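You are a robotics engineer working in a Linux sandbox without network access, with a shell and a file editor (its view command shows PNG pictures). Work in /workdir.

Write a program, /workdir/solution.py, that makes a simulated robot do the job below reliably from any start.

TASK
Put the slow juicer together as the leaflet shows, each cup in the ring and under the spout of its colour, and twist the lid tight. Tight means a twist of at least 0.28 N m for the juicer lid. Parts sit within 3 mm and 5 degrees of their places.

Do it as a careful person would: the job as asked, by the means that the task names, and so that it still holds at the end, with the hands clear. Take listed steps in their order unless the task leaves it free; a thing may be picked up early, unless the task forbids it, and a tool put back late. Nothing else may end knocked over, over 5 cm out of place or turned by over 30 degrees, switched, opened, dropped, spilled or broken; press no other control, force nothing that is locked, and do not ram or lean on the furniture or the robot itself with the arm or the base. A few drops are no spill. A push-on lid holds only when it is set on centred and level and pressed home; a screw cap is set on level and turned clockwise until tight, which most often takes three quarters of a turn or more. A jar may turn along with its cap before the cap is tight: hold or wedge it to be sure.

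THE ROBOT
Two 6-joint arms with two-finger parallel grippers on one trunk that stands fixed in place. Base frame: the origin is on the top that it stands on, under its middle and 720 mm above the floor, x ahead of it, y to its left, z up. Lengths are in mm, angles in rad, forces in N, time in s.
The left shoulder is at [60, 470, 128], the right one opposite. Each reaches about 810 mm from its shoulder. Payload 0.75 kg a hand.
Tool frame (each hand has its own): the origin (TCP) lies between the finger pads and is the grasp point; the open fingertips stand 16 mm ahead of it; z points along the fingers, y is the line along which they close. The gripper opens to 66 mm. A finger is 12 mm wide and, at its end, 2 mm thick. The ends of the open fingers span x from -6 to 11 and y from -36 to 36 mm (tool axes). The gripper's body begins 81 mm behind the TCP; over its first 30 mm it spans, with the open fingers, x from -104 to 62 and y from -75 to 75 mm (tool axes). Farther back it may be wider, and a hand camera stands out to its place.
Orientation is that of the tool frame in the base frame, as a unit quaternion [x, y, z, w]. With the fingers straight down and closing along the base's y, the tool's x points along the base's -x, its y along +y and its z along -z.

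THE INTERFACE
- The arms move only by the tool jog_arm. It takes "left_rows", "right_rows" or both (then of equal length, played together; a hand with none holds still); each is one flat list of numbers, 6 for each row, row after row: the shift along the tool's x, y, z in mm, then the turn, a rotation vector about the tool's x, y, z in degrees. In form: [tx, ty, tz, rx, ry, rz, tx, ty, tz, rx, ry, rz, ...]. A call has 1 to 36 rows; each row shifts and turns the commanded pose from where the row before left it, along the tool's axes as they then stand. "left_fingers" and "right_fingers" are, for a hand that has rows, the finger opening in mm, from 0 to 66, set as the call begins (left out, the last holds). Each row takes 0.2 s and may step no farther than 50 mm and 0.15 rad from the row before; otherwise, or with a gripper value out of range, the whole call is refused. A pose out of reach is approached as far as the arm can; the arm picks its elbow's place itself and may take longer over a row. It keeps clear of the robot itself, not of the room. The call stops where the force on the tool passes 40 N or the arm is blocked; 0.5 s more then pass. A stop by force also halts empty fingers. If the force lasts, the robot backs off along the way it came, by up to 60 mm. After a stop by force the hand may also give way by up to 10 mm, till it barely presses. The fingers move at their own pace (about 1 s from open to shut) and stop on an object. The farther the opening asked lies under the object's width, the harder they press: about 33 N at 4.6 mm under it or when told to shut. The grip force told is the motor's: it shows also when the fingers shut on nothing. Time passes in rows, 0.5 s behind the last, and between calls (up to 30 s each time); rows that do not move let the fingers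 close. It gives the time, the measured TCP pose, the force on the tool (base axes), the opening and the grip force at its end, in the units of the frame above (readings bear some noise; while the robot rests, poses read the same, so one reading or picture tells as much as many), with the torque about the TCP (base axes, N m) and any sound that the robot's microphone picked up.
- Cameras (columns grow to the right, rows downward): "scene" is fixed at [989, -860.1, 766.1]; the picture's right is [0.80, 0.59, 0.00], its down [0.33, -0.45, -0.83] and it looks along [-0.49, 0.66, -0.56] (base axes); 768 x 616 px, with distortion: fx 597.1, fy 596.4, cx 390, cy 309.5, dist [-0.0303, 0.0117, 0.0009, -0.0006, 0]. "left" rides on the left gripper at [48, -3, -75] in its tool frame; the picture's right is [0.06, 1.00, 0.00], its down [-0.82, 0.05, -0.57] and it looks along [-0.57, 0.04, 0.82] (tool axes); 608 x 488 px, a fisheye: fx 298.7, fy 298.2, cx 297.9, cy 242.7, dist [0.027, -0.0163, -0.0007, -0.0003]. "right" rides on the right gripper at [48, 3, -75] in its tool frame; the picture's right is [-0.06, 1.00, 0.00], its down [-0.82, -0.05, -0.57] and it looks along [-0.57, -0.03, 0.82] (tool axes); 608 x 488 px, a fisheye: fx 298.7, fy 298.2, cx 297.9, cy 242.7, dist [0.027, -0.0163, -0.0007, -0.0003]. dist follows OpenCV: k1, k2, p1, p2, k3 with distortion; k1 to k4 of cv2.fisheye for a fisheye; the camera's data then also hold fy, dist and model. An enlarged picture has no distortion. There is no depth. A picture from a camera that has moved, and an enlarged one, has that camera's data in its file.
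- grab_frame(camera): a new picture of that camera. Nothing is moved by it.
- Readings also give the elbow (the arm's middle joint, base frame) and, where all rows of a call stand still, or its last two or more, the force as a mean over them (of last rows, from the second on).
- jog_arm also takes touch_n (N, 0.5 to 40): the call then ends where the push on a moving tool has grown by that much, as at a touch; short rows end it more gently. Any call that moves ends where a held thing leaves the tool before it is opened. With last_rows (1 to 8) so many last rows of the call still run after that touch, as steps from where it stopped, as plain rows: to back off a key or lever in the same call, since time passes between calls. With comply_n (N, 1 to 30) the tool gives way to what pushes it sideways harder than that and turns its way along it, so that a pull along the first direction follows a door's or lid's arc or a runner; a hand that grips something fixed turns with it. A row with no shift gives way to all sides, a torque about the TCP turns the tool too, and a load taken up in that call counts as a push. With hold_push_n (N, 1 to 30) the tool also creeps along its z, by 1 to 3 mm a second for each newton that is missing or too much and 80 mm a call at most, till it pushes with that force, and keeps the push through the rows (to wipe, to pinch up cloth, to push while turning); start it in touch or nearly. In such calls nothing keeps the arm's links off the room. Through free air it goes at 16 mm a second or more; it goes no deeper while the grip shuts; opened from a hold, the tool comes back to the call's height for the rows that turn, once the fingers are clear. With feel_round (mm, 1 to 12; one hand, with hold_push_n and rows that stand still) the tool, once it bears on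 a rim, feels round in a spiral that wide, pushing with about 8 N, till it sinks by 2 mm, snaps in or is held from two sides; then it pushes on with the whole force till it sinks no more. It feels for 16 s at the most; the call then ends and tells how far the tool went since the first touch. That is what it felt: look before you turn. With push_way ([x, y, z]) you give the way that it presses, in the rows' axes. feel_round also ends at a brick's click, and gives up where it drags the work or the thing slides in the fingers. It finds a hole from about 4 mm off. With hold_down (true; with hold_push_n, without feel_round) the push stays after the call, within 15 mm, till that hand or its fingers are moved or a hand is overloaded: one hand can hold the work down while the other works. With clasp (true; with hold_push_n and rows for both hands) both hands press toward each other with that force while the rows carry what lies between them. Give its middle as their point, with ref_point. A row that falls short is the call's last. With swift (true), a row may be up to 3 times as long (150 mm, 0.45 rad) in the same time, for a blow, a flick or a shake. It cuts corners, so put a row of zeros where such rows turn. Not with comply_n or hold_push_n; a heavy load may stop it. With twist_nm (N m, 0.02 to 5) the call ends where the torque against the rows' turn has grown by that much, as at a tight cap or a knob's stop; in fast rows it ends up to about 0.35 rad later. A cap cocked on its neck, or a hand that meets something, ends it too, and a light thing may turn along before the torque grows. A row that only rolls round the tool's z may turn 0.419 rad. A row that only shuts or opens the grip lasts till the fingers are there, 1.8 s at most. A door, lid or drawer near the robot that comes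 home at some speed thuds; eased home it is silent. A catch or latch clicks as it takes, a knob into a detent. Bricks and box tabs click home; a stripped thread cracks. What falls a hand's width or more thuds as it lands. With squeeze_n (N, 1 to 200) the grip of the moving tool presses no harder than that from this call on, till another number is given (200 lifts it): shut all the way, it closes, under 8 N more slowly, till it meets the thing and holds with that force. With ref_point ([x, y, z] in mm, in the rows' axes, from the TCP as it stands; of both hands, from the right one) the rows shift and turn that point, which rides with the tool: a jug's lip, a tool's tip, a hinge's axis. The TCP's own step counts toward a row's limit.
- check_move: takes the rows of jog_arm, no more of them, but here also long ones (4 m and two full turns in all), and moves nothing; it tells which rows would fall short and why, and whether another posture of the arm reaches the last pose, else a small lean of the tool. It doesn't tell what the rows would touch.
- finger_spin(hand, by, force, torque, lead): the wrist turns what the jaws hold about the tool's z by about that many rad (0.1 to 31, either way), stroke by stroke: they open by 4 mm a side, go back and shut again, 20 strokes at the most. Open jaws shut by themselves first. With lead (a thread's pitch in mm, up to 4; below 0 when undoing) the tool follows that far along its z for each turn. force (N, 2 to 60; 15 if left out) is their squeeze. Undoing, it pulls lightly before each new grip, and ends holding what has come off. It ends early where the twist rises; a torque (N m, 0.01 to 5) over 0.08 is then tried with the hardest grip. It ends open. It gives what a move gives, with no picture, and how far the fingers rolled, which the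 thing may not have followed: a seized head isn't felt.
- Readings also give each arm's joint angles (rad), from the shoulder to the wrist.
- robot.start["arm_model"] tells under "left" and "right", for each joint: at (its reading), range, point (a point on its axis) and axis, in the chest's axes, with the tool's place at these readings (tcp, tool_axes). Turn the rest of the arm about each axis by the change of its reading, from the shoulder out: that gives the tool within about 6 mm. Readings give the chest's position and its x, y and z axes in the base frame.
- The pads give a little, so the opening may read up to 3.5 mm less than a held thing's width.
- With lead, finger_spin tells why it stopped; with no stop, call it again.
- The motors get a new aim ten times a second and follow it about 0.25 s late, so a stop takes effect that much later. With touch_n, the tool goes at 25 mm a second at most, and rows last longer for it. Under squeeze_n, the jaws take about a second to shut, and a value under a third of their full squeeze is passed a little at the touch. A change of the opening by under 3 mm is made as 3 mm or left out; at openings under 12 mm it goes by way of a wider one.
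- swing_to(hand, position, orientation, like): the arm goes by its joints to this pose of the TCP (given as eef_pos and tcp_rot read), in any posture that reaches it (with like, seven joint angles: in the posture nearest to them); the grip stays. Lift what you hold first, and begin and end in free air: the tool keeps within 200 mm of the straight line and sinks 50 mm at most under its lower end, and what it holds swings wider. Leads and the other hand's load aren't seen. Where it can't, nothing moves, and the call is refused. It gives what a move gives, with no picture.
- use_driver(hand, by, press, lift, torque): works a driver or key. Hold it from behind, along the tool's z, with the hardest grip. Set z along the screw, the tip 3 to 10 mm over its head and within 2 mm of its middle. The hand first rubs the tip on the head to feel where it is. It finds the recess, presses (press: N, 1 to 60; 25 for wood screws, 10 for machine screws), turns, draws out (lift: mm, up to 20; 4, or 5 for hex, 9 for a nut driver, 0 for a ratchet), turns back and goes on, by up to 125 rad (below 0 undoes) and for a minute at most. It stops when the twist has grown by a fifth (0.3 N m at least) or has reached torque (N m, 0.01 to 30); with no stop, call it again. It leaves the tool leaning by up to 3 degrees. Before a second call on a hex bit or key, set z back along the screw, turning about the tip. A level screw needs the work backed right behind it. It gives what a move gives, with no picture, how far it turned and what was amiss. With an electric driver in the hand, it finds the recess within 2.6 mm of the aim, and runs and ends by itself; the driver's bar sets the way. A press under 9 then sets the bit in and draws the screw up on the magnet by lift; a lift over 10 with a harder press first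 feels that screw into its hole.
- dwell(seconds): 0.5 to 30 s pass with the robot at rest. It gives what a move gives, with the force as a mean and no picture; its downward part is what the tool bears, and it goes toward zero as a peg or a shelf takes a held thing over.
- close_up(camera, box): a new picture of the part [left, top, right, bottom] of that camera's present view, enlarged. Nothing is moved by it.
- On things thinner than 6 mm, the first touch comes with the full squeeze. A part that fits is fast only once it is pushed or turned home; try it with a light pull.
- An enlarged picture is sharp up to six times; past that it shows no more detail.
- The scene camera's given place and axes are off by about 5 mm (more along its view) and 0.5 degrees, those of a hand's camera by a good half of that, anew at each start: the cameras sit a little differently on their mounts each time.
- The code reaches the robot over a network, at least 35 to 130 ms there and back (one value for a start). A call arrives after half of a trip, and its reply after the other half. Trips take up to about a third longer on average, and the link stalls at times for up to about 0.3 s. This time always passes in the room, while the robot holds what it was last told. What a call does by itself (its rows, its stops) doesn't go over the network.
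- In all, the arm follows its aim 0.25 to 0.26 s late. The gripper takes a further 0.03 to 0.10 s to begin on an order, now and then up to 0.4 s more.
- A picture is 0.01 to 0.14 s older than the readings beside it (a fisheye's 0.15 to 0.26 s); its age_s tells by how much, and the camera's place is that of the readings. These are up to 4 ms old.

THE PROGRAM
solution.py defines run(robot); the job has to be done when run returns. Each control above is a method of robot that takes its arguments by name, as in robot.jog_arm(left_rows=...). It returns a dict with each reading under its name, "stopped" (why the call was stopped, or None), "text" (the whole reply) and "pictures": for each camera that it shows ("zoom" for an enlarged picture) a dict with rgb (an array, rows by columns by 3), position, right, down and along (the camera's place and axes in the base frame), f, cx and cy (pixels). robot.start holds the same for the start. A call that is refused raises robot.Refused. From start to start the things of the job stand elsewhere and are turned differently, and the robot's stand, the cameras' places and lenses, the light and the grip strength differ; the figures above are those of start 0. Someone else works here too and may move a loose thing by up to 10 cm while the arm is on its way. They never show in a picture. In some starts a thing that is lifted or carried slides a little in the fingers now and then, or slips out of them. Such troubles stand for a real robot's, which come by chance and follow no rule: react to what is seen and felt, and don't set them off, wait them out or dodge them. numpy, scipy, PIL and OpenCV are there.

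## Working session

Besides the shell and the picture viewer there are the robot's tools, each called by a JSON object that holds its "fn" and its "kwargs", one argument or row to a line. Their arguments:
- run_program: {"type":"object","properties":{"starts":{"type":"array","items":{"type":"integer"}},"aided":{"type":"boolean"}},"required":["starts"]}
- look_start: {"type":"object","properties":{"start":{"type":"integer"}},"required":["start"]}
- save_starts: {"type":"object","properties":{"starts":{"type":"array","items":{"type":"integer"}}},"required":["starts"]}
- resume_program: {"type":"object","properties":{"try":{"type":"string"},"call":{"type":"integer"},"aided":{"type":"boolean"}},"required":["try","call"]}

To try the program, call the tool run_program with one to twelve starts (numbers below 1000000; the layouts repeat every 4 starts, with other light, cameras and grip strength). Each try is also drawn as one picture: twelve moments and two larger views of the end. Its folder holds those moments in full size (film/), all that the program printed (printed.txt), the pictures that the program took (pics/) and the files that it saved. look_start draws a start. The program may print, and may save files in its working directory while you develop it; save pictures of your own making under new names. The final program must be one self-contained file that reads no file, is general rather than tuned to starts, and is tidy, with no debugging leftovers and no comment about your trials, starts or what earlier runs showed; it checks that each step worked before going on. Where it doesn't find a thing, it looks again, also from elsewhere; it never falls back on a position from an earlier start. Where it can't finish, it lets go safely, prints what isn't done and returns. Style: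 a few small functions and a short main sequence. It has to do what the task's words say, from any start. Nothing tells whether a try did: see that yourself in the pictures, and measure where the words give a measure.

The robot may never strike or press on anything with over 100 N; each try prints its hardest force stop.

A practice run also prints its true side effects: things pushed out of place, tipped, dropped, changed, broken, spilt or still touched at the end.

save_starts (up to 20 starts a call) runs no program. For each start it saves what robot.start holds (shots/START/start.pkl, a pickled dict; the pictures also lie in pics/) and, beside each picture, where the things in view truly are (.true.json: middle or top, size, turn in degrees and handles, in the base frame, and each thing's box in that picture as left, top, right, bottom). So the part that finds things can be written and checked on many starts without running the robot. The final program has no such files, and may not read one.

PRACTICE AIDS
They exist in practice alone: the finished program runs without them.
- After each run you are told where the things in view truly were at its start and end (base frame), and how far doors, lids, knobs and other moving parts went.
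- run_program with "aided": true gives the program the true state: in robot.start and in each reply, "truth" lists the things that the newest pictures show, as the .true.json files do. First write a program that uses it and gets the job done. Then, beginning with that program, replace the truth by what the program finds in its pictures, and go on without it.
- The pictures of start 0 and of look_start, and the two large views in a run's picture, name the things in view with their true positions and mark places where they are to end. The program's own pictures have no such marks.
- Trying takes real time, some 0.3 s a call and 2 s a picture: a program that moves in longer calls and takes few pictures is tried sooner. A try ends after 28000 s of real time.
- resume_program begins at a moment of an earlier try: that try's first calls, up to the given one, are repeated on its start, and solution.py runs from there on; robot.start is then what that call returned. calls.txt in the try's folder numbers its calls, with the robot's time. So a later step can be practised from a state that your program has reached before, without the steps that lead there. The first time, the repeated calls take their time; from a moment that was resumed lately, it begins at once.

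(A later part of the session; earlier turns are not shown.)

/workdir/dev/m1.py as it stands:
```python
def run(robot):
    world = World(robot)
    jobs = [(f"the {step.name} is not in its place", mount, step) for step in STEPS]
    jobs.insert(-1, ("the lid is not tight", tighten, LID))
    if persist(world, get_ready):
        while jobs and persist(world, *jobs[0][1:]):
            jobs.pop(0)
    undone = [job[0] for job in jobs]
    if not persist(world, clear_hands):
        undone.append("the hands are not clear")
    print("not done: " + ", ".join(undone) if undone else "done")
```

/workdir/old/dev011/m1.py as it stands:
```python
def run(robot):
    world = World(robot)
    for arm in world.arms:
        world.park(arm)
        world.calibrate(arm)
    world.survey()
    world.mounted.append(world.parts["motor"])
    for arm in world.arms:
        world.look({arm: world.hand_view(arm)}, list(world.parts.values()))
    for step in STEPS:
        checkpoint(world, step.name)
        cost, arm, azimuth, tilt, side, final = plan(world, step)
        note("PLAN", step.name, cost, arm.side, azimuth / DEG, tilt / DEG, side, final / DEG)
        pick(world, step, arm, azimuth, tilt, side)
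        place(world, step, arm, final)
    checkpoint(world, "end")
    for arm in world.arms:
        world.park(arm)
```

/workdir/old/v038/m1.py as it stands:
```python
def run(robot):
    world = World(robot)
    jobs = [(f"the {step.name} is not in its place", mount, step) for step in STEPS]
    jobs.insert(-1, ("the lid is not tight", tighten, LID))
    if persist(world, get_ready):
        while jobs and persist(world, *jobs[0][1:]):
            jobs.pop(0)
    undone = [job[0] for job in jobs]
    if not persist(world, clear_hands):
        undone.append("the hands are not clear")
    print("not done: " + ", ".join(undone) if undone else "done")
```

```bash
cd /workdir && md5sum solution.py old/v038/solution.py && ls dev && wc -l dev/p*.py dev/m1.py && cat dev/build.sh
```

```text
8f6355a8b151d6b9eb0659a7927c6842  solution.py
7d85769d7e4625d7df8d33330bea3a5f  old/v038/solution.py
a_aug.py
a_err.py
a_err2.py
a_j2.py
a_j3.py
a_j4.py
a_j5.py
a_j6.py
a_j7.py
a_j8.py
a_j9.py
a_joint.py
a_lag.py
a_min.py
a_moved.py
a_plan.py
a_push.py
a_rel.py
a_rim.py
a_slip.py
a_str.py
a_stroke.py
a_t.py
a_tip.py
build.sh
dbg.py
ed.py
fing.py
geo1.py
geo2.py
geo3.py
geo4.py
geo5.py
geo6.py
geo7.py
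geo8.py
geo9.py
lib.py
m1.py
m_far.py
mont.py
p1_geo.py
p2_shape.py
p3_parts.py
p4_fit.py
p5_find.py
p6_arm.py
p7_world.py
p8_job.py
plot.py
replay011.py
resume.py
seg.sh
summ.sh
t_blank.py
t_dry.py
t_find.py
t_hand.py
t_lie.py
t_look.py
t_look2.py
t_look3.py
t_look4.py
t_plan.py
t_plan_lie.py
t_reach.py
t_same.py
t_turn.py
v_look.py
x1.py
x2.py
x3.py
x4.py
x5.py
x6.py
x7.py
x8.py
x9.py
   82 dev/p1_geo.py
  114 dev/p2_shape.py
   92 dev/p3_parts.py
  220 dev/p4_fit.py
   72 dev/p5_find.py
  257 dev/p6_arm.py
  293 dev/p7_world.py
  504 dev/p8_job.py
   14 dev/plot.py
   11 dev/m1.py
 1659 total
#!/bin/bash
# build.sh MAIN [final]
cd /workdir/dev
if [ "$2" = final ]; then cat p[1-8]*.py $1 | grep -v '#DBG' > ../solution.py; else cat p[1-8]*.py $1 dbg.py > ../solution.py; fi
python3 -m py_compile ../solution.py && wc -l ../solution.py
run 035 (48-59 aided): 11/12 (57: drum slipped, ended off board, 'no clear way'); swing added; code old/v035. pics/ of runs <=035 are gone (restart)
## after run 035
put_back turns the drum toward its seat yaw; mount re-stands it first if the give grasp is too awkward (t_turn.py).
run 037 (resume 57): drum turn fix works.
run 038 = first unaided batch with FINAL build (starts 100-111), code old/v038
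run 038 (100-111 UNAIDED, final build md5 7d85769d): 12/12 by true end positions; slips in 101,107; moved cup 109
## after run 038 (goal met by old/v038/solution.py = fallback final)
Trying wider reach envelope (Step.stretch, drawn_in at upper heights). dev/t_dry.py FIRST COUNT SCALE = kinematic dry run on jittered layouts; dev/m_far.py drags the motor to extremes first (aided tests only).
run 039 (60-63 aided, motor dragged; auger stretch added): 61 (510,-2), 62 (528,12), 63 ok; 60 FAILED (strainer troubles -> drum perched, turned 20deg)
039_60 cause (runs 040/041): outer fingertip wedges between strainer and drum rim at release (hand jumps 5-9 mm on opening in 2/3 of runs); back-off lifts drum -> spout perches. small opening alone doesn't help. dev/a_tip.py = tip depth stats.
```

```bash
cd /workdir && cat dev/p8_job.py
```

```text
# ---------------------------------------------------------------- the job

ROUGH = np.array([2.5, 2.5, 4, 1.5, 1.5, 1.5])                  # leeways: mm and degrees
FINE = np.array([1.0, 1.0, 1.0, 0.7, 0.7, 0.5])
STROKE = 60 * DEG                                               # one turn of the hand at the lid
TWIST = 0.45                                                    # N m: 0.28, and the joints' friction
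LID_TRAVEL = 4.0                                                # how far the thread draws the lid down
LEVEL = 1.5                                                     # degrees: a lid that leans less is level


@dataclass
class Step:
    """How a part goes on.  Heights are those of the part over its seat."""
    name: str
    base: str               # the part that it sits on
    seat: tuple             # where, in that one's frame
    hold: tuple             # radius and height at which the pads take it
    width: float            # how wide it is there
    opening: float
    tilts: tuple            # how far the hand may lean (degrees), the best first
    heights: tuple          # where it is lined up; it is brought in at the first
    gate: float             # where its tightest fit begins
    deep: float             # below this it is in and may be let go
    stop: float = 0         # it is lowered no farther than this
    dip: float = 0          # it enters with one edge first, leaning by this many degrees ...
    bias: float = 0         # ... and shifted by this much away from that edge
    swing: float = 0        # it is let go leaning the other way by this, as it swings in the opening fingers
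    loosen: float = 0       # if given, the fingers open only this far to let go, so as not to shove a rim
    feel: float = 0         # it is turned through this many degrees till it takes
    stretch: float = 0      # the hand leans this much more where the arm can hardly reach


STEPS = [
    Step("juice cup", "motor", (-RING_X, 0, 11.3), (0, 70), 54, 66, (30, 40, 50), (45, 15), 6, 3),
    Step("pulp cup", "motor", (RING_X, 0, 11.3), (0, 70), 54, 66, (30, 40, 50), (45, 15), 6, 3),
    Step("drum", "motor", (0, 0, 124.1), (60.4, 74), 3, 32, (42, 46), (80, 58, 42, 18), 9.6, 2.5),
    Step("strainer", "drum", (0, 0, 4), (54.5, 81), 5, 26, (55, 62), (110, 92, 25), 15, 12.5,
         stop=10.5, dip=3, bias=1.5, swing=0.7, loosen=13),
    Step("auger", "motor", (0, 0, 139), (0, 78), 17, 50, (45, 50, 55), (100, 82, 43), 33, 14,
         feel=60, stretch=8),
    Step("lid", "drum", (0, 0, 78), (0, 64), 47, 66, (60, 70), (52, 16), 7, 3, dip=2, bias=-1.5),
    Step("pusher", "lid", (0, 0, 33), (0, 78), 30, 60, (65, 72, 80), (85, 63), 52, 35, dip=9, bias=1.5),
]
DRUM, LID = STEPS[2], STEPS[5]


@dataclass
class Grasp:
    """The hand points towards `azimuth`, leaning by `tilt`; it takes a rim on its left (`side` 1)
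    or its right (-1)."""
    step: Step
    azimuth: float
    tilt: float
    side: int

    def ahead(self):
        return np.array([np.cos(self.azimuth), np.sin(self.azimuth), 0])

    def across(self):
        return self.side * np.cross(UP, self.ahead())

    def on(self, T, back=0):
        """The tool's pose on a part at T, or `back` mm away from it on the way in or out."""
        radius, height = self.step.hold
        left = unit(np.cross(T[:3, 2], self.ahead()))
        tool = tool_pose(apply(T, height * UP) + radius * self.side * left, self.azimuth, self.tilt)
        away = 0.7 * T[:3, 2] - 0.3 * np.cross(left, T[:3, 2]) if radius else -tool[:3, 2]
        return pose(back * away) @ tool

    def turned(self, angle):
        return replace(self, azimuth=self.azimuth + angle)

    def like(self, tool):
        return replace(self, azimuth=heading(tool[:, 2]), tilt=np.pi - lean(tool))


def seat_pose(world, step, height=0):
    return raised(upright(world.parts[step.base].T @ pose(step.seat)), height)


def off_seat(world, step):
    """How a part lies against its seat: mm sideways, mm up, degrees of lean or of wrong turn."""
    part = world.parts[step.name]
    T = inv(seat_pose(world, step)) @ part.T
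    angle = norm(rotvec(T)) if part.shape.handed else lean(T)
    return norm(apply(T, part.shape.fit_height * UP)[:2]), T[2, 3], angle / DEG


def is_seated(world, step):
    return np.less(off_seat(world, step), (4, 3, 2.5)).all()


def arm_for(world, step):
    home = world.parts[step.name].home
    return min(world.arms, key=lambda arm: norm(home[:3, 3] - arm.shoulder))


def azimuths(arm, T):
    """The ways in which a hand might point at a part at T."""
    return heading(T[:3, 3] - arm.shoulder) + np.arange(-70, 71, 10) * DEG


def grasp_cost(world, arm, grasp, T, rise):
    """How awkward and how cramped it is to hold a part at T and `rise` mm higher."""
    tools = [grasp.on(T), grasp.on(T, 70)]
    points = np.concatenate([apply(tool, hand_points(grasp.step.opening)) for tool in tools])
    gap = world.clearance(points, [world.parts[grasp.step.name], *world.stack[1:]])
    skew = wrap(grasp.azimuth - heading(T[:3, 3] - arm.shoulder))
    return (arm.strain(tools[0]) + arm.strain(raised(tools[0], rise))
            + max(0, 2 - gap / 12) ** 2 + 0.3 * skew ** 2)


def tilts_for(arm, step, seat):
    grasp = Grasp(step, heading(seat[:3, 3] - arm.shoulder), max(step.tilts) * DEG, 1)
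    is_far = arm.spare(raised(grasp.on(seat), step.heights[0])) < 20
    return np.add(step.tilts, is_far * step.stretch)


def plan(world, arm, step):
    """The best pair of grasps: where the part is, and where it goes.  A fallen part is taken as if
    the hand had fallen over with it."""
    part, seat, options = world.parts[step.name], seat_pose(world, step), []
    fall = lean(part.T) * (lean(part.T) > 25 * DEG)
    picks, puts = [heading(part.T[:, 2])] if fall else azimuths(arm, part.T), azimuths(arm, seat)
    if part.shape.handed:
        puts = picks + wrap(heading(seat[:, 0]) - heading(part.T[:, 0]))
    tilts = np.array(range(30, 91, 10) if fall else tilts_for(arm, step, seat)) * DEG
    for tilt, side in product(tilts, (1, -1) if step.hold[0] else (1,)):
        takes = [Grasp(step, azimuth, tilt - fall, side) for azimuth in picks]
        gives = [Grasp(step, azimuth, tilt, side) for azimuth in puts]
        costs = np.add.outer([grasp_cost(world, arm, g, part.T, 80) for g in takes],
                             [max(grasp_cost(world, arm, g.turned(turn * DEG), seat, step.heights[0])
                                  for turn in {0, -step.feel}) for g in gives])
        costs += 0.2 * np.subtract.outer([arm.joints(g.on(part.T))[3] for g in takes],
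                                         [arm.joints(g.on(seat))[3] for g in gives]) ** 2
        costs += 1e6 * part.shape.handed * (1 - np.eye(*costs.shape))
        i, j = np.unravel_index(costs.argmin(), costs.shape)
        options.append((costs[i, j] + 0.5 * tilt, takes[i], gives[j]))
    cost, take, give = min(options, key=itemgetter(0))  #DBG
    note("PLAN", step.name, cost, arm.side, take.azimuth / DEG, give.azimuth / DEG, take.tilt / DEG, take.side)  #DBG
    return min(options, key=itemgetter(0))[1:]


def look_at_part(world, arm, part):
    """Measure a hand and the part that it is about to take, or has just taken, against each other."""
    views = {None: world.view(None, outline(part)), arm: world.view(arm)}
    if arm.held:
        loose = ([part], apply(arm.tool, PAD), 2, 3)
    elif is_on_table(part) and lean(part.T) < DEG / 10:
        loose = ([part], part.T[:3, 3], np.array([2, 2, 1]), UP * part.shape.handed)
    else:
        loose = ([part], part.T[:3, 3], 2, 1)
    if not world.look(views, [part, *world.besides(part)], [loose, ([views[None]], part.T[:3, 3], 1, 0)]):
        raise Trouble(f"the {part.name} is not where it should be")


def look_at_seat(world, arm, step, rocking=False):
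    """Measure a part against what it goes on, in all the cameras that can see it; tells whether both
    were seen.  `rocking` allows for the whole stack leaning on the motor."""
    part, helper, stack = world.parts[step.name], world.other(arm), world.stack
    if arm.held and arm.width < step.width / 4:
        raise Trouble(f"the {step.name} has slipped out of the fingers")
    around = np.r_[outline(part), outline(Body(part.shape, seat_pose(world, step, -25)))]
    views = {None: world.view(None, around)}
    if not step.seat[0]:
        views[helper] = world.view(helper, around)
    views[arm] = world.view(arm)
    loose = [([part], apply(arm.tool, PAD) if arm.held else part.T[:3, 3], 1.2, 1.5),
             ([views[None]], part.T[:3, 3], 1, 0),
             (stack, stack[0].T[:3, 3], np.array([0.7, 0.7, 0]), 0.3 * UP)]
    if stack[1:]:
        loose.append((stack[1:], stack[1].T[:3, 3], np.array([0.4, 0.4, 0.1]), 0.15))
    if rocking:
        loose.insert(0, (stack[1:], stack[1].T[:3, 3], 0.7, np.array([1, 1, 0.3])))
    bodies = [part] + [other for other in world.besides(part) if is_near(other, stack[0])]
    seen = world.look(views, bodies, loose, enough=lambda seen: seen[0] and seen[1:].any())
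    note("  OFF", step.name, np.array(off_seat(world, step)), (part.T - seat_pose(world, step))[:2, 3])  #DBG
    return seen


def is_seen_at_seat(world, arm, step):
    """Look for a part that was let go at its seat: in it, or else where it was left."""
    part = world.parts[step.name]
    for T in (seat_pose(world, step), part.T):
        part.T = T
        if look_at_seat(world, arm, step) and not is_only_mesh(world, part):
            return True
    return False


def is_only_mesh(world, part):
    """Whether the strainer's mesh shows where a part's smooth face should be."""
    face, others = Body(part.shape.smooth, part.T), world.hiding()
    return face.shape and Sighting(world.view(None, outline(part)), face, others, []).is_rough()


def is_near(a, b):
    return norm((a.T - b.T)[:2, 3]) < 150


def approach(world, arm, grasp):
    """Bring the open hand before its part, and see that the part is still there."""
    part = world.parts[grasp.step.name]
    arm.open(grasp.step.opening)
    world.travel(arm, raised(grasp.on(part.T, 65), 45 * (is_on_table(part) and grasp.tilt > 0.4)))
    look_at_part(world, arm, part)
    arm.go(arm.drawn_in(grasp.on(part.T, 65)), ROUGH)


def take_hold(world, arm, grasp):
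    """Bring the open fingers round the part under the cameras, and shut them."""
    part = world.parts[grasp.step.name]
    for _ in range(3):
        look_at_part(world, arm, part)
        if arm.is_at(grasp.on(part.T), 2 * FINE):
            break
        arm.grasp = grasp
        arm.go(grasp.on(part.T), 1.5 * FINE)
    note("grasp miss", arm.miss(arm.tool, grasp.on(part.T), 1))  #DBG
    arm.grasp = grasp
    if not arm.is_at(grasp.on(part.T), 2 * ROUGH):
        raise Trouble(f"the fingers did not get round the {part.name}")
    arm.shut()
    note("width", arm.width)  #DBG
    if not holds(arm):
        raise Trouble(f"the fingers missed the {part.name}")


def holds(arm):
    width = arm.grasp.step.width
    return -2 < (arm.width - width) / (1 + width / 25) < 3


def pick(world, arm, grasp):
    part = world.parts[grasp.step.name]
    approach(world, arm, grasp)
    take_hold(world, arm, grasp)
    arm.held, arm.in_hand = part, inv(arm.tool) @ part.T
    arm.follow(straight(arm.tool, arm.drawn_in(raised(arm.tool, 30)), 5))
    look_at_part(world, arm, part)


def watch(world, arm):
    """Put a free hand where its camera has a clear view of the top of the motor."""
    grasp = Grasp(STEPS[-1], heading(world.stack[0].T[:3, 3] - arm.shoulder), 50 * DEG, 1)
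    place = apply(world.stack[0].T, 320 * UP) - 175 * grasp.ahead()
    arm.open(66)
    world.travel(arm, tool_pose(place, grasp.azimuth, grasp.tilt))
    if arm.doubt > 2:
        world.take_bearings(arm)


def over_seat(world, arm, grasp, height):
    """The tool's pose that holds its part `height` mm over the seat.

    A tight part comes leaning and a little aside, so that its low edge enters freely and guides
    the rest; it is centred and then set level as it passes its gate."""
    step, seat = grasp.step, seat_pose(world, grasp.step, height)
    tool = seat @ inv(arm.in_hand)
    turn = 0 if arm.held.shape.handed else grasp.azimuth - heading(tool[:, 2])
    dip = np.clip(height - step.gate + 1.5 + step.dip, -step.swing, step.dip) * DEG
    bias = np.interp(height - step.gate, (-1, 2), (0, step.bias))
    return (about(apply(seat, arm.held.shape.fit_height * UP), dip * grasp.side * grasp.ahead(),
                  bias * grasp.across()) @ about(seat[:3, 3], turn * UP) @ tool)


def leeway_for(part, leeway):
    return leeway * [1, 1, 1, 1, 1, 1 if part.shape.handed else 6]


def line_up(world, arm, grasp, height):
    """Bring the held part to a height over its seat and see that it is there."""
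    last = height == grasp.step.heights[-1]
    leeway = leeway_for(arm.held, FINE if last else ROUGH / 1.5)
    leeway[2] = 4
    for attempt in range(3):
        arm.go(over_seat(world, arm, grasp, height), leeway)
        if (arm.doubt > 1.2 or last and not attempt) and not look_at_seat(world, arm, grasp.step):
            raise Trouble(f"the {grasp.step.name} or its seat was lost from sight")
        if arm.is_at(over_seat(world, arm, grasp, height), 1.3 * leeway):
            return


def turn_part(world, arm, part, angle, press, **options):
    """Set a gripped part upright on the motor's axis and turn it clockwise, pressing on it."""
    axis = np.r_[world.stack[0].T[:2, 3], part.T[2, 3]]
    tool = about(part.T[:3, 3], np.cross(part.T[:3, 2], UP), axis - part.T[:3, 3]) @ arm.tool
    arm.follow(straight(arm.tool, tool, 2), 3)
    turns = np.linspace(0, angle, max(round(angle / DEG / 2), 8) + 1)[1:]
    return arm.follow([about(axis, -turn * UP) @ tool for turn in turns], press, **options)


def lower(world, arm, grasp):
    """Let the held part down in small steps.  Where it bears on something, it is pressed only
    lightly, looked at and eased about.  Tells whether it went in."""
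    step, leeway = grasp.step, leeway_for(arm.held, FINE)
    pressed, stalls = 0, 0
    for _ in range(70):
        height, stalled = off_seat(world, step)[1], pressed > 7
        note("   lower", height, pressed)  #DBG
        if stalled or height < step.stop:
            seen = look_at_seat(world, arm, step)
            height, stalls = off_seat(world, step)[1], stalls + 1
            if height < step.deep and (height < step.stop + 3 or stalls > 2 or not seen):
                return True
            if stalls > 3 + step.feel / 7 or not seen:
                return False
            pressed -= 1
        drop = 0 if stalled else 2.5 if abs(height - step.gate) < 9 or height < 8 else 6
        goal, before = over_seat(world, arm, grasp, height - drop), arm.tool[2, 3]
        if stalled and step.feel and height > 13:
            turn_part(world, arm, arm.held, min(height / 3, 9) * DEG, 7)
            grasp, pressed = grasp.like(arm.tool), 8
        elif stalled and stalls > 1:
            way = np.array([np.cos(2.4 * stalls), np.sin(2.4 * stalls), 0])
            arm.steer(about(arm.held.T[:3, 3], (-1) ** stalls * DEG * UP, 1.2 * way) @ goal, leeway)
        else:
            arm.steer(goal, leeway)
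        moved = abs(before - arm.tool[2, 3])
        pressed = max(0, pressed + drop - moved) * (0.5 if moved > 1.5 else 1)
    return False


def let_go(arm):
    """Take the push off, open the fingers and back away the way they came."""
    arm.relax()
    arm.open(arm.grasp.step.loosen or arm.grasp.step.opening)
    back_off(arm)


def back_off(arm):
    grasp, arm.grasp = arm.grasp.like(arm.tool), None
    away = (grasp.on(pose(), 70) - grasp.on(pose()))[:3, 3]
    arm.follow(straight(arm.tool, pose(away) @ arm.tool, 7))


def place(world, arm, grasp):
    step = grasp.step
    outward = pose(world.stack[0].T[:3, 0] * np.sign(step.seat[0]) * 20)
    world.travel(arm, outward @ over_seat(world, arm, grasp, step.heights[0]))
    if not look_at_seat(world, arm, step):
        raise Trouble(f"the {step.name} or its seat was lost from sight")
    arm.go(over_seat(world, arm, grasp, step.heights[0] - 8), ROUGH)
    for height in step.heights[1:-1]:
        line_up(world, arm, grasp, height)
    for _ in range(4):
        line_up(world, arm, grasp, step.heights[-1])
        checkpoint(world, "lined up " + step.name, arm=arm.side, grasp=vars(grasp) | {"step": step.name})  #DBG
        if lower(world, arm, grasp):
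            if step.swing:
                goal = raised(over_seat(world, arm, grasp, 0), off_seat(world, step)[1])
                arm.go(goal, leeway_for(arm.held, FINE))
                note("  OFF", step.name, np.array(off_seat(world, step)), (arm.held.T - seat_pose(world, step))[:2, 3])  #DBG
            return let_go(arm)
        arm.follow(straight(arm.tool, raised(arm.tool, step.heights[-1] + 12 - off_seat(world, step)[1]), 5))
    raise Trouble(f"the {step.name} did not go in")


def is_left_at_seat(world, step):
    """Whether an earlier attempt has left a part at its seat; both hands look into the juicer."""
    if off_seat(world, step)[0] > 60:
        return False
    for arm in world.arms * (not step.seat[0]):
        watch(world, arm)
    return is_seen_at_seat(world, arm_for(world, step), step)


def mount(world, step):
    """Put a part in its place, from the table or from wherever an earlier attempt has left it."""
    checkpoint(world, step.name)  #DBG
    part = world.parts[step.name]
    if not is_left_at_seat(world, step):
        world.review(step.name)
        part.home = raised(upright(part.T), BOARD_Z - part.T[2, 3])
    if not is_seated(world, step):
        arm = arm_for(world, step)
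        take, give = plan(world, arm, step)
        if not step.seat[0]:
            watch(world, world.other(arm))
        pick(world, arm, take)
        if part.shape.handed and off_seat(world, step)[2] > 55:
            raise Trouble(f"the {step.name} has to be turned on the table first")
        place(world, arm, give)
        if not (is_seen_at_seat(world, arm, step) and is_seated(world, step)):
            raise Trouble(f"the {step.name} does not sit in its place")
    world.stack += [part] * (not step.seat[0])


def plan_twist(world, step):
    """The arm and the grasp from which the lid is turned through a stroke most easily."""
    lid, options = world.parts[step.name], []
    for arm, tilt in product(world.arms, np.arange(50, 71, 5) * DEG):
        grasp = Grasp(step, heading(lid.T[:3, 3] - arm.shoulder) + STROKE / 2, tilt, 1)
        cost = max(arm.strain(grasp.turned(-turn).on(lid.T, back))
                   for turn in np.linspace(0, STROKE, 5) for back in (0, 65))
        options.append((cost + tilt, arm, grasp))
    return min(options, key=itemgetter(0))[1:]


def is_screwed_down(world, arm, step):
    """Look whether the lid has gone down its thread, with the drum still flat on the motor."""
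    seen = look_at_seat(world, arm, step, rocking=True)
    on_motor = replace(step, base="motor", seat=np.add(step.seat, DRUM.seat))
    return seen and np.less(off_seat(world, on_motor), (4, 1.5 - LID_TRAVEL, LEVEL)).all()


def stroke(world, arm, lid, torque):
    """Turn the gripped lid on; tells whether it resisted with that torque.  If it leans, a spout has
    climbed out of its notch: then the weight is taken off and the drum is turned back into it."""
    if lean(lid.T) > LEVEL * DEG:
        turn_part(world, arm, lid, -6 * DEG, -7)
        return False
    stopped = turn_part(world, arm, lid, STROKE, 4, may_stop=True, twist_nm=torque)
    note("stroke", stopped, arm.torque[2])  #DBG
    return "torque grew" in stopped if stopped else arm.torque[2] > TWIST


def tighten(world, step):
    """Twist the lid by its chute, stroke by stroke, till the twist has risen past the mark."""
    checkpoint(world, "twist")  #DBG
    lid = world.parts[step.name]
    arm, grasp = plan_twist(world, step)
    watch(world, world.other(arm))
    arm.reset_aim()
    approach(world, arm, grasp)
    for torque in [TWIST] * 3 + [0.8 * TWIST] * 9:
        take_hold(world, arm, grasp)
        resisted = stroke(world, arm, lid, torque)
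        arm.open(step.opening)
        if is_screwed_down(world, arm, step) and resisted:
            return back_off(arm)
        turned = wrap(heading(arm.tool[:, 2]) - grasp.azimuth)
        arm.follow([grasp.turned(share * turned).on(lid.T) for share in 1 - eased(15)])
    raise Trouble("the lid did not come tight")


def put_back(world, arm):
    """Stand a held part where it came from; the drum is turned there as its seat wants it."""
    part, seat = arm.held, seat_pose(world, arm.grasp.step)
    grasp = arm.grasp.like(part.home @ inv(arm.in_hand))

    def cost(turn):
        T = part.home @ pose(turn=turn * UP)
        gap = world.clearance(apply(raised(T, 20), part.shape.points), [part])
        return (grasp_cost(world, arm, grasp.turned(turn), T, 40)
                + part.shape.handed * (2 * norm(rotvec(inv(seat) @ T)) + max(0, 3 - gap / 5) ** 2))

    part.home = part.home @ pose(turn=min(azimuths(arm, part.home) - grasp.azimuth, key=cost) * UP)
    tool = part.home @ inv(arm.in_hand)
    world.travel(arm, raised(tool, 40))
    world.take_bearings(arm)
    arm.go(raised(tool, 15), ROUGH)
    arm.follow(straight(arm.tool, tool, 3), 7)
    part.T = part.home


def clear_hands(world):
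    """Get both hands empty and out of the way, setting down what they hold."""
    for arm in sorted(world.arms, key=lambda arm: not arm.grasp):
        if arm.held and holds(arm):
            put_back(world, arm)
        if arm.grasp:
            let_go(arm)
        world.park(arm)


def recover(world):
    """After trouble: clear the hands and see where they and the juicer are."""
    clear_hands(world)
    if world.stack:
        if not is_seated(world, STEPS[0]):
            world.review("motor")
        for arm in world.arms:
            world.take_bearings(arm)


def persist(world, action, *details):
    """Do something, in several attempts if need be; tells whether it worked."""
    for attempt in range(6):
        try:
            if attempt:
                recover(world)
            action(world, *details)
            return True
        except (Trouble, ValueError, world.robot.Refused) as trouble:
            print("trouble:", trouble)
            note("TROUBLE", trouble)  #DBG
            checkpoint(world, "trouble")  #DBG
    return False


def get_ready(world):
    for arm in world.arms:
        world.park(arm)
        world.calibrate(arm)
    world.survey()
    for arm in world.arms:
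        world.take_bearings(arm)
    for name in SHAPES:
        if name not in world.parts:
            world.find(name)
    world.stack.append(world.parts["motor"])
```

```bash
cd /workdir && cat dev/p6_arm.py dev/m1.py dev/x9.py dev/resume.py dev/ed.py dev/summ.sh
```

```text
# ---------------------------------------------------------------- arms

PAD = np.array([3.0, 0.0, 4.0])                                 # middle of the pads, in the tool frame
PLAY = np.array([0.004, 0.012, 0.008, 0.001, 0.001, 0.001])     # how far friction holds each joint back


class Trouble(Exception):
    """A step did not work out."""


def tool_pose(point, azimuth, tilt):
    """Pads at a point and closing level; the fingers lean from straight down towards `azimuth`."""
    return pose(point, azimuth * UP) @ pose(turn=(0, np.pi - tilt, 0)) @ pose(-PAD)


def distance(a, b):
    """How far apart two poses are; a degree counts as 5 mm."""
    return max(norm(b[:3, 3] - a[:3, 3]), norm(rotvec(inv(a) @ b)) / DEG * 5)


def eased(count):
    share = np.arange(1, count + 1) / count
    return 0.4 * share + 0.3 * (1 - np.cos(np.pi * share))


def straight(a, b, pace):
    """Poses from a to b, about `pace` mm apart."""
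    turn, shift = rotvec(b @ inv(a)), b[:3, 3] - a[:3, 3]
    return [about(a[:3, 3], s * turn, s * shift) @ a for s in eased(int(distance(a, b) / pace) + 1)]


class Arm:
    """One arm.  `aim` is the commanded pose, `read` the pose that the motors tell, and `tool` the
    true pose as far as the pictures have shown it.  `sag` is the joints' lag in free air.  The hand's
    camera is said to sit at `mount` and truly sits at `camera`."""

    def __init__(self, robot, side):
        self.robot, self.side = robot, side
        model = robot.start["arm_model"][side]
        shoulder, elbow, wrist = np.array(model["point"])[[1, 3, 5]]
        self.shoulder = shoulder + robot.start["chest position"]
        self.upper, self.fore = norm(elbow - shoulder), norm(wrist - elbow)
        self.hand = norm(model["tcp"] - wrist)
        ahead = (elbow - shoulder)[:2] @ unit((wrist - shoulder)[:2])
        self.crook = np.arctan2(ahead, (elbow - shoulder)[2]) - model["at"][1]
        self.limits = np.delete(model["range"], 2, axis=0)
        self.grasp, self.held, self.in_hand = None, None, None
        self.slack, self.sag = np.zeros(6), np.zeros(6)
        self.matrix, self.pull, self.rest = np.eye(18), np.zeros(18), np.eye(4)
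        self.take(robot.start)
        self.aim, self.seen = self.read.copy(), np.eye(4)
        self.mount = self.camera = inv(self.read) @ View(robot.start["pictures"][side]).T

    def take(self, reply):
        self.width, self.angles = reply[self.side + "_width"], list(reply[self.side + "_joint angles"])
        self.force = np.array(reply[self.side + "_contact_force"])  #DBG
        self.torque = np.array(reply[self.side + "_ft_torque"])
        turn = Rotation.from_quat(reply[self.side + "_tcp_rot"]).as_rotvec()
        self.stand_at(pose(reply[self.side + "_eef_pos"], turn))

    def stand_at(self, read):
        self.read, self.tool = read, read @ self.error(read)
        if self.held:
            self.held.T = self.tool @ self.in_hand

    def flaws(self, T):
        """How the tool would be off at T by a usual error of each joint, its base and its mount."""
        q = self.joints(T)
        moved = [self.forward(q + turn) for turn in np.diag([0.02, 0.02, 0.02, 0.03, 0.03, 0.05])]
        moved += [motion(numbers) @ T for numbers in np.diag([6, 6, 3, 0.3, 0.3, 0.3])]
        moved += [T @ motion(numbers) for numbers in np.diag([2, 2, 2, 1, 1, 1])]
        return np.column_stack([twist(inv(self.forward(q)) @ other) for other in moved])

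    def error(self, T):
        """Where the tool is expected to be, seen from the pose T that the motors tell."""
        return motion(self.flaws(T) @ np.linalg.solve(self.matrix, self.pull)) @ self.rest

    def learn(self, tool):
        """Take in the true pose of the tool, as pictures have shown it."""
        weight = min(distance(self.seen, self.read) / 150, 1) / np.array([2, 2, 2, 0.5, 0.5, 0.5]) ** 2
        flaws, error = self.flaws(self.read), inv(self.read) @ tool
        self.matrix = self.matrix + flaws.T * weight @ flaws
        self.pull = self.pull + flaws.T * weight @ twist(error)
        self.rest = self.rest @ inv(self.error(self.read)) @ error
        self.tool, self.seen = tool, self.read

    @property
    def doubt(self):
        """By how many mm `tool` may be off: it grows with the way gone since the last look."""
        return min(0.5 + 0.025 * distance(self.seen, self.read), 6)

    def forward(self, q):
        waist = Rotation.from_rotvec(q[0] * UP)
        fore = waist * Rotation.from_rotvec((0, q[1] + q[2], 0))
        hand = fore * Rotation.from_euler("ZYZ", q[3:])
        upper = waist * Rotation.from_rotvec((0, q[1] + self.crook, 0))
        reach = upper.apply(self.upper * UP) + fore.apply(self.fore * UP) + hand.apply(self.hand * UP)
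        return pose(self.shoulder + reach, hand.as_rotvec())

    def wrist(self, T):
        return T[:3, 3] - self.hand * T[:3, 2] - self.shoulder

    def spare(self, T):
        """How much farther than to a tool pose the arm could stretch."""
        return self.upper + self.fore - norm(self.wrist(T))

    def joints(self, T):
        """Joint angles for a tool pose; the wrist always bends the same way, so it never flips."""
        wrist = self.wrist(T)
        span = min(norm(wrist), self.upper + self.fore - 0.01)
        rise, bend = (np.arccos(np.clip((a * a + span * span - b * b) / (2 * a * span), -1, 1))
                      for a, b in ((self.upper, self.fore), (self.fore, self.upper)))
        line = np.arctan2(norm(wrist[:2]), wrist[2])
        R = Rotation.from_euler("ZY", (heading(wrist), line + bend)).as_matrix().T @ T[:3, :3]
        return np.array([heading(wrist), line - rise - self.crook, rise + bend + self.crook,
                         heading(R[:, 2]), lean(R), np.arctan2(R[2, 1], -R[2, 0])])

    def strain(self, T):
        """How awkward a tool pose is: 0 if easy, 1 or more at the edge of the reach."""
        q = self.joints(T)
        stretch = (70 - self.spare(T)) / 45
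        margin = np.minimum(q - self.limits[:, 0], self.limits[:, 1] - q).min()
        return max(0, stretch) ** 2 + max(0, 1.6 - margin / 0.3) ** 2 + max(0, 2 - q[4] / 0.25) ** 2

    def reaches(self, T):
        q = self.joints(T)
        return self.spare(T) > 2 and (q > self.limits[:, 0]).all() and (q < self.limits[:, 1]).all()

    def drawn_in(self, T):
        """A tool pose, shifted towards the shoulder if the arm would have to stretch right out."""
        return pose(unit(self.wrist(T)) * min(0, self.spare(T) - 8)) @ T

    def slack_after(self, aims):
        """On which side of its play (-1 to 1) each joint is driven after these commanded poses."""
        slack = self.slack
        for turn in np.diff([self.joints(T) for T in [self.aim, *aims]], axis=0):
            slack = np.clip(slack + turn / PLAY, -1, 1)
        return slack

    def lag(self):
        """How far the joints trail their command, apart from their play."""
        return self.joints(self.aim) - self.joints(self.read) - self.slack * PLAY

    def eased_aim(self, push):
        """The commanded joints, taken back till they lie no more than `push` mm beyond an obstacle."""
        load = self.lag() - self.sag
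        beyond = distance(self.read, self.forward(self.joints(self.read) + load))
        return self.joints(self.aim) - load * (1 - push / max(beyond, push))

    def play(self, aims, fingers=None, may_stop=False, **options):
        """Run through commanded poses; returns why the arm stopped early, if it may."""
        if not all(map(self.reaches, aims)):
            raise Trouble(f"a place is out of the {self.side} arm's reach")
        if fingers is not None:
            options[self.side + "_fingers"] = float(fingers)
        aims = [T for a, b in zip([self.aim, *aims], aims)
                for T in (straight(a, b, 28) if distance(a, b) > 40 else [b])]
        for first in range(0, len(aims), 36):
            poses = [self.aim, *aims[first:first + 36]]
            rows = np.ravel([twist(inv(a) @ b) for a, b in zip(poses, poses[1:])])
            reply = self.robot.jog_arm(**{self.side + "_rows": rows.round(4).tolist()}, **options)
            self.take(reply)
            self.slack = self.slack_after(poses) * (not reply["stopped"])
            self.aim = self.read.copy() if reply["stopped"] else poses[-1]
            if reply["stopped"] and not may_stop:
                raise Trouble(reply["stopped"])
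            if reply["stopped"]:
                return reply["stopped"]
        return None

    def reset_aim(self):
        """In free air: command a pose outright, since stops and contacts shift the commanded one."""
        self.aim = raised(self.read, 8)
        self.take(self.robot.swing_to(
            hand=self.side, position=self.aim[:3, 3].tolist(), like=self.angles,
            orientation=Rotation.from_matrix(self.aim[:3, :3]).as_quat().tolist()))
        self.sag = self.lag()

    def relax(self):
        """Take all push off what the hand bears on."""
        self.play(straight(self.aim, self.forward(self.joints(self.read) + self.sag), 4))
        self.slack = np.zeros(6)

    def shut(self):
        self.play([self.aim] * 2, 0)

    def open(self, width):
        self.held = None
        self.play([self.aim] * 2, width)
        self.sag = self.lag()

    def sweep(self, a, b, pace):
        """Poses from a to b with all joints turning evenly."""
        first = self.joints(a)
        turn = self.joints(b) - first
        coarse = [self.forward(first + s * turn) for s in np.linspace(0, 1, 9)]
        count = 8 * max(distance(p, q) for p, q in zip(coarse, coarse[1:])) / pace
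        return [self.forward(first + s * turn) for s in eased(int(count) + 1)]

    def follow(self, path, press=0, **options):
        """Run through true poses of the tool, aiming off for the known errors, sag and friction,
        and `press` mm lower."""
        q, path = self.joints(self.read), [raised(T, -press) for T in path]
        lag, slack, aims = self.eased_aim(4) - q - self.slack * PLAY, self.slack, []
        errors = [self.error(self.read), self.error(path[-1])]
        for share, T in zip(np.arange(1, len(path) + 1) / len(path), path):
            before = q
            q = self.joints(T @ inv(errors[0] @ motion(share * twist(inv(errors[0]) @ errors[1]))))
            slack = np.clip(slack + (q - before) / 0.002, -1, 1)
            aims.append(self.forward(q + lag + slack * PLAY))
        if not all(map(self.reaches, path)):
            raise Trouble(f"a place is out of the {self.side} arm's reach")
        stopped = self.play(aims, **options)
        self.sag = self.sag if press else self.lag()
        return stopped

    def miss(self, T, goal, leeway):
        """By how many leeways a tool pose is off, where it matters: at the held part or the pads."""
        point = apply(self.in_hand, self.held.shape.fit_height * UP) if self.held else PAD
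        return np.r_[apply(T, point) - apply(goal, point), rotvec(T @ inv(goal)) / DEG] / leeway

    def steer(self, goal, leeway, pace=4):
        """One short move towards a true pose.  The big joints jerk, above all when they turn back,
        so each is left alone if the others can do the job within the leeway."""
        q, error = self.joints(self.read), self.error(goal)

        def miss(turn):
            return self.miss(self.forward(q + turn) @ error, goal, leeway)

        slopes = np.column_stack([miss(turn) - miss(0) for turn in np.eye(6) * 1e-4]) / 1e-4
        options = []
        for big in product((0, 1), repeat=3):
            used, turn = np.r_[big, 1, 1, 1], np.zeros(6)
            for _ in range(2):
                turn -= np.linalg.solve((slopes * used).T @ (slopes * used) + 400 * np.eye(6),
                                        (slopes * used).T @ miss(turn))
            cross = used * (np.sign(turn) - self.slack) * PLAY
            jerk = norm(slopes.T) * (0.0015 * used + 0.2 * abs(cross))
            options.append((norm(miss(turn)) ** 2 + norm(jerk) ** 2, turn, cross))
        _, turn, cross = min(options, key=itemgetter(0))
        start, count = self.eased_aim(14), int(distance(self.tool, goal) / pace) + 1
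        self.play([self.forward(start + cross + share * turn) for share in np.arange(1, count + 1) / count])
        note("      steer", turn * 1e3, cross[:3] * 1e3, self.miss(self.tool, goal, 1), self.force)  #DBG

    def is_at(self, goal, leeway):
        miss = self.miss(self.tool, goal, leeway)
        return max(norm(miss[:2]), abs(miss[2]), norm(miss[3:]) / 2) < 1

    def go(self, goal, leeway, pace=6):
        """Go straight to a true pose and steer till the tool is there, within the leeway."""
        if distance(self.tool, goal) > 20:
            self.follow(straight(self.tool, goal, pace))
        for _ in range(5):
            if not self.is_at(goal, leeway):
                self.steer(goal, leeway)


def run(robot):
    world = World(robot)
    jobs = [(f"the {step.name} is not in its place", mount, step) for step in STEPS]
    jobs.insert(-1, ("the lid is not tight", tighten, LID))
    if persist(world, get_ready):
        while jobs and persist(world, *jobs[0][1:]):
            jobs.pop(0)
    undone = [job[0] for job in jobs]
    if not persist(world, clear_hands):
        undone.append("the hands are not clear")
    print("not done: " + ", ".join(undone) if undone else "done")
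def tell(world,arm,tag):
    r=world.robot; v=world.view(None,apply(arm.tool,box((-25,25),(-25,25),(-20,30))))
    t=r.truth; print(tag,*[f"{t[k]['centre']} y{t[k]['yaw']:.0f} t{t[k].get('tilt',0)}".replace('.0','') for k in('drum','strainer')],'| hand',np.round(arm.read[:3,3],1),arm.width,arm.force)
def go(world, st):
    arm=world.arms[st['arm']=='right']; grasp=mkgrasp(st['grasp']); step=grasp.step
    ok=lower(world,arm,grasp)
    goal=raised(over_seat(world, arm, grasp, 0), off_seat(world, step)[1]); arm.go(goal, leeway_for(arm.held, FINE))
    arm.relax(); arm.open(step.loosen); tell(world,arm,'open'); a=arm.tool
    for s in (4,8,13,25):
        arm.follow(straight(arm.tool,raised(a,s),3)); tell(world,arm,f'up {s}')
"""resume.py RUN N MAIN: build solution.py that restores state N of that run and calls go(world, st) from MAIN."""
import sys,pickle,zlib,base64,glob,os,py_compile
run,n,main=sys.argv[1],int(sys.argv[2]),sys.argv[3]
d='/workdir/runs/'+run
st=pickle.load(open(f'{d}/state{n:04d}.pkl','rb')); st['n']=n
s=run.split('start')[1].split('_')[0]
rec=pickle.load(open(d+'/rec.pkl','rb'))
start=st.get('start') or rec[0][2]
import numpy as np
start=dict(start); start.pop('truth',None); start['pictures']={c:dict(p,rgb={'scene':(616,768,3)}.get(c,(488,608,3))) for c,p in start['pictures'].items()}
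import cv2
first=(sorted(glob.glob(f'/workdir/runs/*_start{s}/pics/000_scene.png'))+[f'/workdir/shots/{s}/pics/000_scene.png'])[0] if len(sys.argv)<5 else None
if len(sys.argv)>4:
    d0='/workdir/runs/'+sys.argv[4]; first=[f for f in sorted(glob.glob(d0+'/pics/*scene*.png')) if '/000_' not in f][0]
st['survey']=cv2.imencode('.png',cv2.imread(first))[1].tobytes(); print(first)
blob=base64.b64encode(zlib.compress(pickle.dumps((start,st)))).decode()
src=''.join(open(f).read() for f in sorted(glob.glob('/workdir/dev/p[1-9]_*.py')))+open('/workdir/dev/'+main).read()
src+=f'\nBLOB={blob!r}\ndef run(robot):\n    go(*restore(robot,BLOB))\n'+open('/workdir/dev/dbg.py').read()
open('/workdir/solution.py','w').write(src); py_compile.compile('/workdir/solution.py',doraise=True); print('built',len(src))
def edit(p,*pairs):
    p='/workdir/dev/'+p; s=open(p).read()
    for a,b in pairs:
        if isinstance(a,tuple): a=s[s.index(a[0]):s.index(a[1],s.index(a[0])) if a[1] else None]
        assert s.count(a)==1,(p,a[:60],s.count(a))
        s=s.replace(a,b)
    open(p,'w').write(s)
#!/bin/bash
# short summary of runs with prefix
for d in /workdir/runs/$1_start*; do echo "== $(basename $d) $(tail -1 $d/log.txt) badlooks $(grep -c BADLOOK $d/log.txt) linedup $(grep -c 'lined up' $d/log.txt) strokes $(grep -c '\] stroke' $d/log.txt) mingap $(grep -o 'gap [-0-9.]*' $d/log.txt | cut -d' ' -f2 | sort -n | head -1)"; grep 'TROUBLE\|TEXT\|STOPPED\|Error\|Trouble:\|Refused:' $d/log.txt | grep -v 'torque grew' | cut -c1-${2:-200} | head -${3:-8}; done
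```

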